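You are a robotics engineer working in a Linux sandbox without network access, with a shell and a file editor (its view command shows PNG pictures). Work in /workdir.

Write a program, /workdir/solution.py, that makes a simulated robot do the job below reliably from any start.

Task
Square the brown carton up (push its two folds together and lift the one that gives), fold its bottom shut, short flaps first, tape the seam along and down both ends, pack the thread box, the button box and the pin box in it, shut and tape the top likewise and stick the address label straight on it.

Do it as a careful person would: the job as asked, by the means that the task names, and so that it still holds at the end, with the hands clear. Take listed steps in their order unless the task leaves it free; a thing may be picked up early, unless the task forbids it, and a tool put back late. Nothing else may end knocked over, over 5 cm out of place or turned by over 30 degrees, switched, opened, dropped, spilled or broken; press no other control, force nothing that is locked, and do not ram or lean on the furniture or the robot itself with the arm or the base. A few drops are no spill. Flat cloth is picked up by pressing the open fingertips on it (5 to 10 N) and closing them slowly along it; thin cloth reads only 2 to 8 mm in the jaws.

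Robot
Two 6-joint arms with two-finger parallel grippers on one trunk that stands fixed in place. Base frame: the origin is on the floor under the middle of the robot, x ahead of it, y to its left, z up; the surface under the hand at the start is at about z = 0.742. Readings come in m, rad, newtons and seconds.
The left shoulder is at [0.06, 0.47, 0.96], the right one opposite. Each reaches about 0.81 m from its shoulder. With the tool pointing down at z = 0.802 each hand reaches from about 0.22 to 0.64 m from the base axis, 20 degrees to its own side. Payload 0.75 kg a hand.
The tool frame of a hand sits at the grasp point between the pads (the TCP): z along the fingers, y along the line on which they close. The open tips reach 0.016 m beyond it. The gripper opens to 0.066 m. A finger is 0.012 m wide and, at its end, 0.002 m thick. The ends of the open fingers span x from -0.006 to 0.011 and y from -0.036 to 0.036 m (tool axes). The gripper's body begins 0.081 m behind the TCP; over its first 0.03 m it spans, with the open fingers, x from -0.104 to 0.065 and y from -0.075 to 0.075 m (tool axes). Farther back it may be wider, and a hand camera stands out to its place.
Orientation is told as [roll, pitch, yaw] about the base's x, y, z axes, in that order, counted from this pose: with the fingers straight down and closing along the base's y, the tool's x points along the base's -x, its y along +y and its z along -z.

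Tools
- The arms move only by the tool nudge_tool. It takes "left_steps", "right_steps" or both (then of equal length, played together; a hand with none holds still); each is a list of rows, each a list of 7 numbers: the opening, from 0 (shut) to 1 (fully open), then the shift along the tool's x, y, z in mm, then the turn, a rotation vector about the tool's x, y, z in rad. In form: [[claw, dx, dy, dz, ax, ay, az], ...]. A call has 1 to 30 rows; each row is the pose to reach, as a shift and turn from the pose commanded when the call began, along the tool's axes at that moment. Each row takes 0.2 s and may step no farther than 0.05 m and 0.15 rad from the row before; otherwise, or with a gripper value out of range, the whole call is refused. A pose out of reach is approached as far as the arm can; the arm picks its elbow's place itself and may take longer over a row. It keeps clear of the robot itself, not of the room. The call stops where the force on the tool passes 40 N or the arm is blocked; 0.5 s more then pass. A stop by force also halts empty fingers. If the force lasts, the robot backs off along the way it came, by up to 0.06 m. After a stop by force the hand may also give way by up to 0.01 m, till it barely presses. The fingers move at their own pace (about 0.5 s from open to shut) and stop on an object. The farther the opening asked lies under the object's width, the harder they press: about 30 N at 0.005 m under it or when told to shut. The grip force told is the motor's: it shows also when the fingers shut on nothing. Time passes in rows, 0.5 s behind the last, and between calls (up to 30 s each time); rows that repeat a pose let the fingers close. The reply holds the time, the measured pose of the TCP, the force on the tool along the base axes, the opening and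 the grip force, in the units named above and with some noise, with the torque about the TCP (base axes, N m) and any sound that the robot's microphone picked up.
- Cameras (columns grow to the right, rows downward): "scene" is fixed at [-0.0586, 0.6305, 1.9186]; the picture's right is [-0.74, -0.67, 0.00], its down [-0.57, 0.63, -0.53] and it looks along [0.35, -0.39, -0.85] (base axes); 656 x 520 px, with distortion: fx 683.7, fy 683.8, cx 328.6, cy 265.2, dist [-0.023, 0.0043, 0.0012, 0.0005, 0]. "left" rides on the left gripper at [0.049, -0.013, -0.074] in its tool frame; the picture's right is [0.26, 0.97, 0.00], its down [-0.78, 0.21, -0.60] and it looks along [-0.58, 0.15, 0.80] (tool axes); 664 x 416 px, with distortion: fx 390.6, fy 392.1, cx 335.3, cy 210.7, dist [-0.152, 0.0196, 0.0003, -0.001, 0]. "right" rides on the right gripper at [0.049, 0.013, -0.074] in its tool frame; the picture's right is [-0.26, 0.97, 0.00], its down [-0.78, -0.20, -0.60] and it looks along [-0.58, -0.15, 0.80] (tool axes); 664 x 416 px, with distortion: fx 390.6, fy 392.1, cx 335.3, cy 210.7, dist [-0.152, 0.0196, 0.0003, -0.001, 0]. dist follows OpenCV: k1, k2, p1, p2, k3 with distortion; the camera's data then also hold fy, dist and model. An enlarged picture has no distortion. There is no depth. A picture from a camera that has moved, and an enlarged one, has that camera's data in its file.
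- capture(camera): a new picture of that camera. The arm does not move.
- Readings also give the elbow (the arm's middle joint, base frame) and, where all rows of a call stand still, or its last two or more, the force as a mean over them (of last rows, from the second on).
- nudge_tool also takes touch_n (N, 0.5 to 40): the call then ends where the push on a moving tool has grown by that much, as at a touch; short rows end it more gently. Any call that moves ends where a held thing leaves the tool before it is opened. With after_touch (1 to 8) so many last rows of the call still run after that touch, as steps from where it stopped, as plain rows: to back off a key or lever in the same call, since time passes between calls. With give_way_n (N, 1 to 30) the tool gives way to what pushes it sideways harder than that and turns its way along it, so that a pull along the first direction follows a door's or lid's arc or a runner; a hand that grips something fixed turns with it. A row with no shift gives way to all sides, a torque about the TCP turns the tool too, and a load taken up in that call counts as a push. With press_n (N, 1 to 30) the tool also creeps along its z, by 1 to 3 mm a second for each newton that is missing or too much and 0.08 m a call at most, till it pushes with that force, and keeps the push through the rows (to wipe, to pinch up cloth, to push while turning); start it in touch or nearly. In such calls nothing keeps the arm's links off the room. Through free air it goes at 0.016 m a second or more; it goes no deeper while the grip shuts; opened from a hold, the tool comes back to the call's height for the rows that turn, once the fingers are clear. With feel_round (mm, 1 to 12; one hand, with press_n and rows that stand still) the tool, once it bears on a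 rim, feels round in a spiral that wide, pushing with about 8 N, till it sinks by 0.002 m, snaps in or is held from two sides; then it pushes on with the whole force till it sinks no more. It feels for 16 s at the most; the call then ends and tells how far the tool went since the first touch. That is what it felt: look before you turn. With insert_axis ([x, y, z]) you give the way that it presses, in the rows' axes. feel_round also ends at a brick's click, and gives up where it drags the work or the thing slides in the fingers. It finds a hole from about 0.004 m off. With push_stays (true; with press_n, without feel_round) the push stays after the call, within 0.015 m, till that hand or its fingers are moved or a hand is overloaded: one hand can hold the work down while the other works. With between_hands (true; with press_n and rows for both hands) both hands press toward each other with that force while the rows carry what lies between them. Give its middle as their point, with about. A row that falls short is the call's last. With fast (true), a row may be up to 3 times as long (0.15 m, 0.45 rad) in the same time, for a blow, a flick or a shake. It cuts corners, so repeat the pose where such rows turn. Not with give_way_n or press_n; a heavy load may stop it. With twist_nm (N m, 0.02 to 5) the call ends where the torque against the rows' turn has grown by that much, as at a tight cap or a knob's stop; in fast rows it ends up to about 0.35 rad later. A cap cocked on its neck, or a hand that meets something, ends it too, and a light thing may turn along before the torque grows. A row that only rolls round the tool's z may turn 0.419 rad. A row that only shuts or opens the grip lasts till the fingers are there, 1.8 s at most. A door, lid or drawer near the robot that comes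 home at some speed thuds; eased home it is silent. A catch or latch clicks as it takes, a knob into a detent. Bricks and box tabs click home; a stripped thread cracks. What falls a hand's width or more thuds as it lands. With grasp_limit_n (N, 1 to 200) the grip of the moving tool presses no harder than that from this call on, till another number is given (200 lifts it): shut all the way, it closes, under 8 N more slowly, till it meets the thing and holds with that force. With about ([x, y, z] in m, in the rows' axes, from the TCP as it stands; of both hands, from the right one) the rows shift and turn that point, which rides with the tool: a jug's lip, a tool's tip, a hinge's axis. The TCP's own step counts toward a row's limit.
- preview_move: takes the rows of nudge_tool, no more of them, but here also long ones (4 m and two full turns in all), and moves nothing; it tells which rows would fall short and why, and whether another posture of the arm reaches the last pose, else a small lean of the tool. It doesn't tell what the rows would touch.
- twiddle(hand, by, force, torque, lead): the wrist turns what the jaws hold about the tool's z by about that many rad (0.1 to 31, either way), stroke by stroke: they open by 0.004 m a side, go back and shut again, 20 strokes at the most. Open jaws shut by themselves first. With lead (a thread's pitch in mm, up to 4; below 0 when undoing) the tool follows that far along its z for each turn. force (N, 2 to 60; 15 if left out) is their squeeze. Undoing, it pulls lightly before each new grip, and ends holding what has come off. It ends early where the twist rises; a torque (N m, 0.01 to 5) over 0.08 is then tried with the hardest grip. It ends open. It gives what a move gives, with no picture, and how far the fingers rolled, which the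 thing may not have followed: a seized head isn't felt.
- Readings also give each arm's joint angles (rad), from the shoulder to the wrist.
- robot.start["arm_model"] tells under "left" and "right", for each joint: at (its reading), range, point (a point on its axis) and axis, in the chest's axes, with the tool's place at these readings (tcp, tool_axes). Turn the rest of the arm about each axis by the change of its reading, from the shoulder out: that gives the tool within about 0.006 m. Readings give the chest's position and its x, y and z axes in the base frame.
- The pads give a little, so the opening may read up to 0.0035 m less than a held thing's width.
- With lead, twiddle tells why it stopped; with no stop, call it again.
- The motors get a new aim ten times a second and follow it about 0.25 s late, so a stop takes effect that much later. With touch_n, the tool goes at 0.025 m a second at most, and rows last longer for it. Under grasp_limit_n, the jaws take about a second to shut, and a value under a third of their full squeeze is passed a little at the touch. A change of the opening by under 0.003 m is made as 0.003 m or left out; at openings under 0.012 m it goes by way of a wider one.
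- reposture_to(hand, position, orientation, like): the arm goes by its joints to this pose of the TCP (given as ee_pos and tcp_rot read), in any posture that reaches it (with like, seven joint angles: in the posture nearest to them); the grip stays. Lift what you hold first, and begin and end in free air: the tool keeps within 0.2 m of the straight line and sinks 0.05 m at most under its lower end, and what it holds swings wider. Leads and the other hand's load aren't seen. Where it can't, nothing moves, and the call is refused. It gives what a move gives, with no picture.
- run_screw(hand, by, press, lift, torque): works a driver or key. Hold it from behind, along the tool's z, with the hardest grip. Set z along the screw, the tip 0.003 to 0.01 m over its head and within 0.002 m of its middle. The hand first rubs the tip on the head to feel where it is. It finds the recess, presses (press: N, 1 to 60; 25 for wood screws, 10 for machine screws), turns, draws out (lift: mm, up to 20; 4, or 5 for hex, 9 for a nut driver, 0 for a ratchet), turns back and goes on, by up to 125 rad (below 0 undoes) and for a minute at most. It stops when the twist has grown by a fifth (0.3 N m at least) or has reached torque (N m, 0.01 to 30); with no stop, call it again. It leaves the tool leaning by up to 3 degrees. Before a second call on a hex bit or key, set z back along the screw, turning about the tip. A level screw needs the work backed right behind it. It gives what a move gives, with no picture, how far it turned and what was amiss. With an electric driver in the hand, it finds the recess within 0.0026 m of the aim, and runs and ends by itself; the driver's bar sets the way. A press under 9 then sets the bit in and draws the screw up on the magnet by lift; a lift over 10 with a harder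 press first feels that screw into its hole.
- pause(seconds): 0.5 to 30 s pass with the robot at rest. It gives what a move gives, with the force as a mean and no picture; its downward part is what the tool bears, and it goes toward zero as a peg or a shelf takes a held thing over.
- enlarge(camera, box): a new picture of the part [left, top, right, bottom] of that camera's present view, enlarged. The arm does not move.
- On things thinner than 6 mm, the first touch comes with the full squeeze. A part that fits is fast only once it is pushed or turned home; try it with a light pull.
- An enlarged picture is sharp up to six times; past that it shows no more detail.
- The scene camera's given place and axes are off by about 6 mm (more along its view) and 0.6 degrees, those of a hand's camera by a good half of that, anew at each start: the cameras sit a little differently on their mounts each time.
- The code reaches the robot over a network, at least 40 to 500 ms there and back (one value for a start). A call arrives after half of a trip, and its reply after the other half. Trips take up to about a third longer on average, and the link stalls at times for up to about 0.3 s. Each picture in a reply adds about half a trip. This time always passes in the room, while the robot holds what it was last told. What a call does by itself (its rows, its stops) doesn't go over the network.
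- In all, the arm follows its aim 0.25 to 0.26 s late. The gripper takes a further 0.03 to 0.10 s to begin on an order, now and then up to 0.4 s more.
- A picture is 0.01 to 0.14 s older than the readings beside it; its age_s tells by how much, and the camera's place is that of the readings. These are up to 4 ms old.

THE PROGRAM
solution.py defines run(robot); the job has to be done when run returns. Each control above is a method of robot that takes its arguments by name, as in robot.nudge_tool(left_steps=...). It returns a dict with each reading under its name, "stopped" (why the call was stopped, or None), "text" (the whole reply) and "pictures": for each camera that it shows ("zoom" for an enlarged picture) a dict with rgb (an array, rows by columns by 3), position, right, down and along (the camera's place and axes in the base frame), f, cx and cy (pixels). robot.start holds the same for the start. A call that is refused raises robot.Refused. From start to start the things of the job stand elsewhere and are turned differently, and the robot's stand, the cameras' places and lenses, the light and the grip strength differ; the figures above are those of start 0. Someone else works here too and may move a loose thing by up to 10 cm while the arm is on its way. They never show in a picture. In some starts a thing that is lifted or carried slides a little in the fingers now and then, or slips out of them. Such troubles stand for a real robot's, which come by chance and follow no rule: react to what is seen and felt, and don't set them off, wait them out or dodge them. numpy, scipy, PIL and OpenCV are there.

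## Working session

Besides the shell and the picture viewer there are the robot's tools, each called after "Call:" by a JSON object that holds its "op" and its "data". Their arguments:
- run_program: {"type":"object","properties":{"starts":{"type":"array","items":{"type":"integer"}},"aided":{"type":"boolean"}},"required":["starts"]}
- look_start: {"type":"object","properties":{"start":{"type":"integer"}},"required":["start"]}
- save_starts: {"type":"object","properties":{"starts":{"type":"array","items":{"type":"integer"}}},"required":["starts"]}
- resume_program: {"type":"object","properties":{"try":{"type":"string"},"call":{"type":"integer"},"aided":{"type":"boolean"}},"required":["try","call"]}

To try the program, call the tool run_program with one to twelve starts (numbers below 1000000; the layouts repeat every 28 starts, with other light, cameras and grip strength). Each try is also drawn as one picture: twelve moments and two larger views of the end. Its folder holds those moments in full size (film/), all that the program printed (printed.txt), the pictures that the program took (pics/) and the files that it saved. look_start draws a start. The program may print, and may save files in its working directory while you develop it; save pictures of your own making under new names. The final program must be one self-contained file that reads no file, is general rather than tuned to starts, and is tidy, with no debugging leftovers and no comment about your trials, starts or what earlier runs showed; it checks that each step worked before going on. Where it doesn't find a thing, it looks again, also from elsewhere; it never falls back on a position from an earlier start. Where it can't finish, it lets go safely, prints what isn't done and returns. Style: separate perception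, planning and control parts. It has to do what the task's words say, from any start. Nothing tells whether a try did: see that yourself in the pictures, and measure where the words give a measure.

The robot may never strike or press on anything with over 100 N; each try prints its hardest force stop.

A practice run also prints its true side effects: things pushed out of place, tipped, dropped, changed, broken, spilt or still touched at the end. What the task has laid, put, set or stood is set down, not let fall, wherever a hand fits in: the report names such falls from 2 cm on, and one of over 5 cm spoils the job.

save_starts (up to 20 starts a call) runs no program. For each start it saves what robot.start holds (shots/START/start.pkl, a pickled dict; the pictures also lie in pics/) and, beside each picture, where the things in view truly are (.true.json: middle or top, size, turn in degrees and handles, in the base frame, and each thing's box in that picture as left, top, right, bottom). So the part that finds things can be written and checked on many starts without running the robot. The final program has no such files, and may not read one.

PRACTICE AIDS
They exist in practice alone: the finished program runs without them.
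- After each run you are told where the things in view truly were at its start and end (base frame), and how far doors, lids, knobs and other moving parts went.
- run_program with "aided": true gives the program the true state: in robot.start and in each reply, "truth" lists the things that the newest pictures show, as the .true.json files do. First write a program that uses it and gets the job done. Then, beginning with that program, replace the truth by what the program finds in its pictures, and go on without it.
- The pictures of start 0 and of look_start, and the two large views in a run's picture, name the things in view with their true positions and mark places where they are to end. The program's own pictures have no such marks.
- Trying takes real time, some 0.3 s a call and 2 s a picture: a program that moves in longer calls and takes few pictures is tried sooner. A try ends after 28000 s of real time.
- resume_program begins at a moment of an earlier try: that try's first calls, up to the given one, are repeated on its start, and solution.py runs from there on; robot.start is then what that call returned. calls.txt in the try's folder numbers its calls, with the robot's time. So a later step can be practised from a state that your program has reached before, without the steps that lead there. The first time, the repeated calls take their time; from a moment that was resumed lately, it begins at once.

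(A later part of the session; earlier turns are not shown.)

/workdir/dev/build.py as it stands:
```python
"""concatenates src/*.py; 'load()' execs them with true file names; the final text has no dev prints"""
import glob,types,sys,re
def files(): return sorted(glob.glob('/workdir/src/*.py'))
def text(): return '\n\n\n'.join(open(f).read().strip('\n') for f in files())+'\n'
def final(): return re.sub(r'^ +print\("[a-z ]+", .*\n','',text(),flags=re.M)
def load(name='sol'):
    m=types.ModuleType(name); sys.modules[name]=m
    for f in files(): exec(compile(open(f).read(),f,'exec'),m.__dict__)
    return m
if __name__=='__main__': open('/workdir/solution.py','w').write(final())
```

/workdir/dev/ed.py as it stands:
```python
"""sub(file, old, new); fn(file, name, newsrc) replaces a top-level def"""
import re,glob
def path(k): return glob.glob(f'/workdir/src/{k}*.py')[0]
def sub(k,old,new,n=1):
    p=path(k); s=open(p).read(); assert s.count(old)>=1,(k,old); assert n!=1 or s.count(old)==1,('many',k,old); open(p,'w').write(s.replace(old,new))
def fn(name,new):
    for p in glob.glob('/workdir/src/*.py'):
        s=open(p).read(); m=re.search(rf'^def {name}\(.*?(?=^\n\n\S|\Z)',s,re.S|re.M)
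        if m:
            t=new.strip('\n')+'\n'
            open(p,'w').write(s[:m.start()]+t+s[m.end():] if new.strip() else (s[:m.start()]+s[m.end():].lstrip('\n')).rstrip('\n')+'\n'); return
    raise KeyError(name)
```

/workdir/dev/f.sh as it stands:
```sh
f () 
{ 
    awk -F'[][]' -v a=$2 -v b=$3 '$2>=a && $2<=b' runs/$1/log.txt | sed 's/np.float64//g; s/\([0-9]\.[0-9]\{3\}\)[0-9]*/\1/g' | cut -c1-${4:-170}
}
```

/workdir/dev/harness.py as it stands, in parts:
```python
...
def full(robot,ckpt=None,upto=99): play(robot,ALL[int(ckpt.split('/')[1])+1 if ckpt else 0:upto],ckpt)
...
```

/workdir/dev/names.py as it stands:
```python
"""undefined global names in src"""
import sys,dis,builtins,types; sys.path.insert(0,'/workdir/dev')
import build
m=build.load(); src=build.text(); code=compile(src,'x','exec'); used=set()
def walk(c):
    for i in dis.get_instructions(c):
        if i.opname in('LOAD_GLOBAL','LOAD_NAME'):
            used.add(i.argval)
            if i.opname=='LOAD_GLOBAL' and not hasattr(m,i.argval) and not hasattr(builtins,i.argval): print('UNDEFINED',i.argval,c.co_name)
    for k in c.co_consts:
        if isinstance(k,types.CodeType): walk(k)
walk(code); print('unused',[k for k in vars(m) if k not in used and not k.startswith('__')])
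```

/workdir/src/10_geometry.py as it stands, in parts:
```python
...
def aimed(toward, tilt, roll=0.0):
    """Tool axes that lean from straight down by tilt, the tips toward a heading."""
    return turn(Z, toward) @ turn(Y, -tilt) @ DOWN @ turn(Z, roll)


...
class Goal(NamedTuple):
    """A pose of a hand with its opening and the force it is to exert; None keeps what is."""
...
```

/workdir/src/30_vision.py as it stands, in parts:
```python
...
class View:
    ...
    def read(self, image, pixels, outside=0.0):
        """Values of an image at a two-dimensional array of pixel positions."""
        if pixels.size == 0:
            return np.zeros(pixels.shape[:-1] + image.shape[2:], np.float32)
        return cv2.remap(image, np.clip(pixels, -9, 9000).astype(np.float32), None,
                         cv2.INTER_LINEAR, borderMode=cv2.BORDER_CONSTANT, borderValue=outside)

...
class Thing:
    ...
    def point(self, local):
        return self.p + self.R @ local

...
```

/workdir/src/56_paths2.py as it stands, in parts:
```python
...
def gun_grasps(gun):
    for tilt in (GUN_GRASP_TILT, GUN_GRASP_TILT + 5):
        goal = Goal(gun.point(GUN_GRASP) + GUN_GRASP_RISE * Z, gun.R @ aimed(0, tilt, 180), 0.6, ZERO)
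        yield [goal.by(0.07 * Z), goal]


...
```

Call:
{"op": "resume_program", "data": {"try": "108_start88", "call": 224, "aided": true}}

```text
start 88: the program ran to its end; ended at 608 s after 82 calls; force stops 0; side effects: none; picture: runs/109_start88/film.png
truly, at the start (base frame, m): brown carton middle [0.466, 0.036, 0.744], turned -82.0 degrees; thread box middle [0.488, 0.397, 0.757], turned 72.0 degrees; brown carton inside top [0.424, 0.031, 0.815], turned -82.0 degrees; button box middle [0.475, 0.237, 0.756], turned 97.0 degrees; pin box middle [0.607, 0.308, 0.753], turned 127.0 degrees; address label middle [0.385, -0.329, 0.815], turned -86.0 degrees; brown carton back bottom flap middle [0.401, -0.113, 0.753], turned to 0.0 degrees (shut 90.0, open 0.0); brown carton right bottom flap middle [0.409, -0.143, 0.746], turned to -0.0 degrees (shut 90.0, open 0.0); brown carton front bottom flap middle [0.383, 0.025, 0.744], turned to 0.0 degrees (shut 90.0, open 0.0); brown carton left bottom flap middle [0.383, 0.056, 0.75], turned to 0.0 degrees (shut 90.0, open 0.0); brown carton back wall middle [0.484, -0.102, 0.753], turned to 178.0 degrees (shut 90.0, open 0.0); brown carton right wall middle [0.488, -0.132, 0.746], turned to 2.0 degrees (shut 90.0, open 0.0); brown carton left wall middle [0.462, 0.066, 0.75], turned to 2.0 degrees (shut 90.0, open 0.0); brown carton back top flap middle [0.568, -0.091, 0.753], turned to 0.0 degrees (shut 90.0, open 0.0); brown carton right top flap middle [0.568, -0.122, 0.746], turned to -0.0 degrees (shut 90.0, open 0.0); brown carton front top flap middle [0.549, 0.047, 0.744], turned to 0.0 degrees (shut 90.0, open 0.0)
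truly, at the end (base frame, m): brown carton middle [0.403, -0.13, 0.861], turned -30.0 degrees; thread box middle [0.549, 0.455, 0.757], turned 12.0 degrees; brown carton inside top [0.439, -0.068, 0.903], turned -30.0 degrees; button box middle [0.396, 0.454, 0.756], turned 37.0 degrees; pin box middle [0.607, 0.308, 0.753], turned 127.0 degrees; address label middle [0.385, -0.329, 0.815], turned -86.0 degrees; label feeder middle [0.418, -0.327, 0.777], turned -86.0 degrees; brown carton front bottom flap middle [0.421, -0.1, 0.909], turned to 90.3 degrees (shut 90.0, open 0.0); brown carton front top flap middle [0.403, -0.13, 0.777], turned to 0.8 degrees (shut 90.0, open 0.0); brown carton right bottom flap middle [0.493, -0.102, 0.905], turned to 90.0 degrees (shut 90.0, open 0.0); blue tape gun middle [0.632, -0.351, 0.769], turned 74.0 degrees; brown carton right wall middle [0.525, -0.118, 0.861], turned to 92.5 degrees (shut 90.0, open 0.0)
truly, parts that move: brown carton back bottom flap turns from 90 (shut) to 0 (open) degrees: 0 at the start, -1.4 to 90.3 on the way, 90.3 at the end; brown carton right bottom flap turns from 90 (shut) to 0 (open) degrees: -0 at the start, -0 to 148.3 on the way, 90 at the end; brown carton front bottom flap turns from 90 (shut) to 0 (open) degrees: 0 at the start, -0.8 to 90.4 on the way, 90.3 at the end; brown carton left bottom flap turns from 90 (shut) to 0 (open) degrees: 0 at the start, 0 to 143.9 on the way, 90 at the end; brown carton back wall turns from 90 (shut) to 0 (open) degrees: 178 at the start, 45 to 178 on the way, 87.5 at the end; brown carton right wall turns from 90 (shut) to 0 (open) degrees: 2 at the start, 2 to 135 on the way, 92.5 at the end; brown carton left wall turns from 90 (shut) to 0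 (open) degrees: 2 at the start, 2 to 135 on the way, 92.5 at the end; brown carton back top flap turns from 90 (shut) to 0 (open) degrees: 0 at the start, -0.3 to 2.3 on the way, 1.5 at the end
```

```bash
cd /workdir; . dev/f.sh; f 109_start88 0 900 150 | grep "roll\|tape \[\|heard\|Trying" | tail -28; cat > solution.py <<'E'
import sys; sys.path.insert(0,'/workdir/dev')
from harness import *
def run(robot): full(robot)
E
```

```text
[250]   held right 0.8 est-true [5. 1. 4.] [-2. -1. -0.] true-nominal roller [ 0.  1. -5.] grasp [0. 1. 1.] [2. 1. 0.]
[261]   held left 2.7 est-true [-2. -0. -1.] [ 0. -1. -0.] true-nominal roller [ 14.  -2. -13.] grasp [14. -0. -1.] [-0.  4. -0.]
[262]   roll (0.124, -0.04, 78, 0, 0) at [123.   1. -43.]  F [10. 18.  0.] g 21.7 ff 30 q2 1.18
[264] heard rip, rip
[264]   roll (0.109, -0.002, 78, -7, 0) at [101.   2.  -0.]  F [ -0. -15. -10.] g 22.2 ff 30 q2 1.09
[265]   roll (0.111, 0.028, 77, -1, 0) at [100.   3.  28.]  F [ -6. -15. -12.] g 21.7 ff 30 q2 0.96
[267]   roll (0.088, 0.026, 77, -1, 0) at [86. -0. 26.]  F [ 7. 21.  5.] g 21.7 ff 29 q2 1.02
[268] heard rip, rip
[268]   roll (0.035, 0.014, 77, -1, -12) at [47. -1. 17.]  F [ 5. 12. 11.] g 21.7 ff 30 q2 1.17
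[274] heard rip, rip
[275] heard rip, rip, rip
[275]   roll (-0.104, 0.014, 45, -1, -10) at [-103.   -2.   12.]  F [  6. -11.  -2.] g 21.7 ff 30 q2 1.24
[276]   roll (-0.119, -0.005, 28, 0, 0) at [-118.    3.   -3.]  F [  9. -11.  -5.] g 21.7 ff 29 q2 1.19
[277]   roll (-0.114, -0.008, 26, 2, -1) at [-116.    0.   -9.]  F [-1. -1. -0.] g 21.7 ff 30 q2 1.21
[278]   roll (-0.114, -0.008, 26, 3.5, -1) at [-115.   -0.  -10.]  F [-5.  1. -1.] g 21.9 ff 30 q2 1.21
[279] heard rip
[279]   roll (-0.114, (-0.007), 26, 5, -1) at [-115.   -1.  -10.]  F [-9.  6. -2.] g 21.9 ff 30 q2 1.22
[280]   roll (-0.114, (-0.007), 26, 6.5, -1) at [-113.   -0.   -9.]  F [ 0. -9. -6.] g 22.1 ff 30 q2 1.21
[281] heard rip
[281]   roll (-0.114, (-0.032), 26, 6.5, -1) at [-112.    1.  -32.]  F [-6. -1.  0.] g 22.1 ff 30 q2 1.25
[282] heard snap
[282]   roll (-0.114, (-0.032), 44, 6.5, 0) at [-103.   -2.  -35.]  F [-15.  15.  -6.] g 22.8 ff 30 q2 1.34
[283]   roll (-0.13, 0.04, 58, 0, 0) at [-125.    0.   43.]  F [-2.  6. -9.] g 22.6 ff 29 q2 1.09
[288]   roll (-0.1, 0.065, 62, 0, 0) at [-94.  -0.  66.]  F [-3. 10. -5.] g 22.6 ff 30 q2 1.03
[306] tape [0.64 0.66 0.64 0.73 0.71 0.69 0.7  0.71 0.37 0.35]
```

```bash
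cd /workdir; export OMP_NUM_THREADS=1; (python3 dev/dry.py 0 21 12 > /tmp/d1 2>&1 & python3 dev/dry.py 4 18 23 > /tmp/d2 2>&1; wait); cat /tmp/d1 /tmp/d2 | cut -c1-250 | tail; python3 dev/build.py; awk 'length>100{print FILENAME": "FNR": "length}' solution.py; grep -n "print(" solution.py; python3 -c "import ast;ast.parse(open('solution.py').read())"; wc solution.py; head -30 solution.py; rm -rf bak/src_j; cp -r src bak/src_j
```

```text
0 343 calls 22s {}
21 352 calls 30s {'roll arms': -7}
12 323 calls 15s {}
4 324 calls 21s {'roll arms': -7}
18 336 calls 14s {}
23 337 calls 19s {}
solution.py: 1709: 102
1384:def footprint(thing, height=0.01):
1480:    cost += ramp(fixed.gap(*footprint(carton)), 0.025, 0) ** 2
1503:        if cost < least and min(fixed.gap(*footprint(glide(carton, trial, share)))
1541:    swept = [footprint(glide(carton, target, share)) for share in np.linspace(0, 1, 9)]
1577:                   obstacles.gap(*footprint(trial))) > room:
1722:                 if obstacles.gap(*footprint(gun.at(gun.p + pull * inward))) > 0.015), 0.0)
1754:    gap = min(obstacles.gap(*footprint(swung(gun, share * angle))) for share in (0.4, 0.7, 1))
1924:    points, radii = footprint(carton)
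3238:            print(f"Trying again, as {trouble}.")
3382:            set_box_down(place, footprint(place.things[CARTON]))
3389:        print(f"A hand still holds something, as {trouble}.")
3409:            print(f"Stopped, as {trouble}. Not done: {left}.")
3411:    print("The carton is packed, taped and labelled.")
  3411  18136 152780 solution.py
"""Squares up a flat carton, shuts and tapes its bottom, packs it, shuts, tapes and labels it.

The file has five parts: geometry and the model of the arms, perception (pictures to the places
of things), planning (places to hand paths), control (hand paths to calls of the robot) and the
job itself, in which every step is looked at and repeated until it has worked.
Lengths are in metres, forces in newtons and angles in degrees, save joint angles and rotation
vectors, which are in radians.
"""
import itertools
from contextlib import suppress
from typing import NamedTuple

import cv2
import numpy as np
from scipy.spatial.transform import Rotation

# ======================================================================================
# Geometry
# ======================================================================================

X, Y, Z = np.eye(3)
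ZERO = np.zeros(3)
LEVEL = np.eye(3)
HOME = (ZERO, LEVEL)
DOWN = np.diag([-1.0, 1.0, -1.0])


class Trouble(Exception):
    """A step did not go as it should."""
```

```bash
cd /workdir; python3 - <<'E'
import sys; sys.path.insert(0,'dev')
from ed import *
sub('56','''        goal = Goal(gun.point(GUN_GRASP) + GUN_GRASP_RISE * Z, gun.R @ aimed(0, tilt, 180), 0.6, ZERO)
''','''        R = gun.R @ aimed(0, tilt, 180)
        goal = Goal(gun.point(GUN_GRASP) + GUN_GRASP_RISE * Z, R, 0.6, ZERO)
''')
E
python3 dev/build.py; awk 'length>100{print FILENAME": "FNR": "length}' solution.py; python3 dev/names.py; python3 -c "
import importlib.util as u; s=u.spec_from_file_location('s','solution.py'); m=u.module_from_spec(s); s.loader.exec_module(m); print(m.run)"; cp solution.py bak/solution_110.py; rm -rf bak/src_j; cp -r src bak/src_j; md5sum solution.py
```

```text
unused ['run']
<function run at 0x7ffac9ba0b80>
65a85e440a222c8ed0614c763ec93154  solution.py
```

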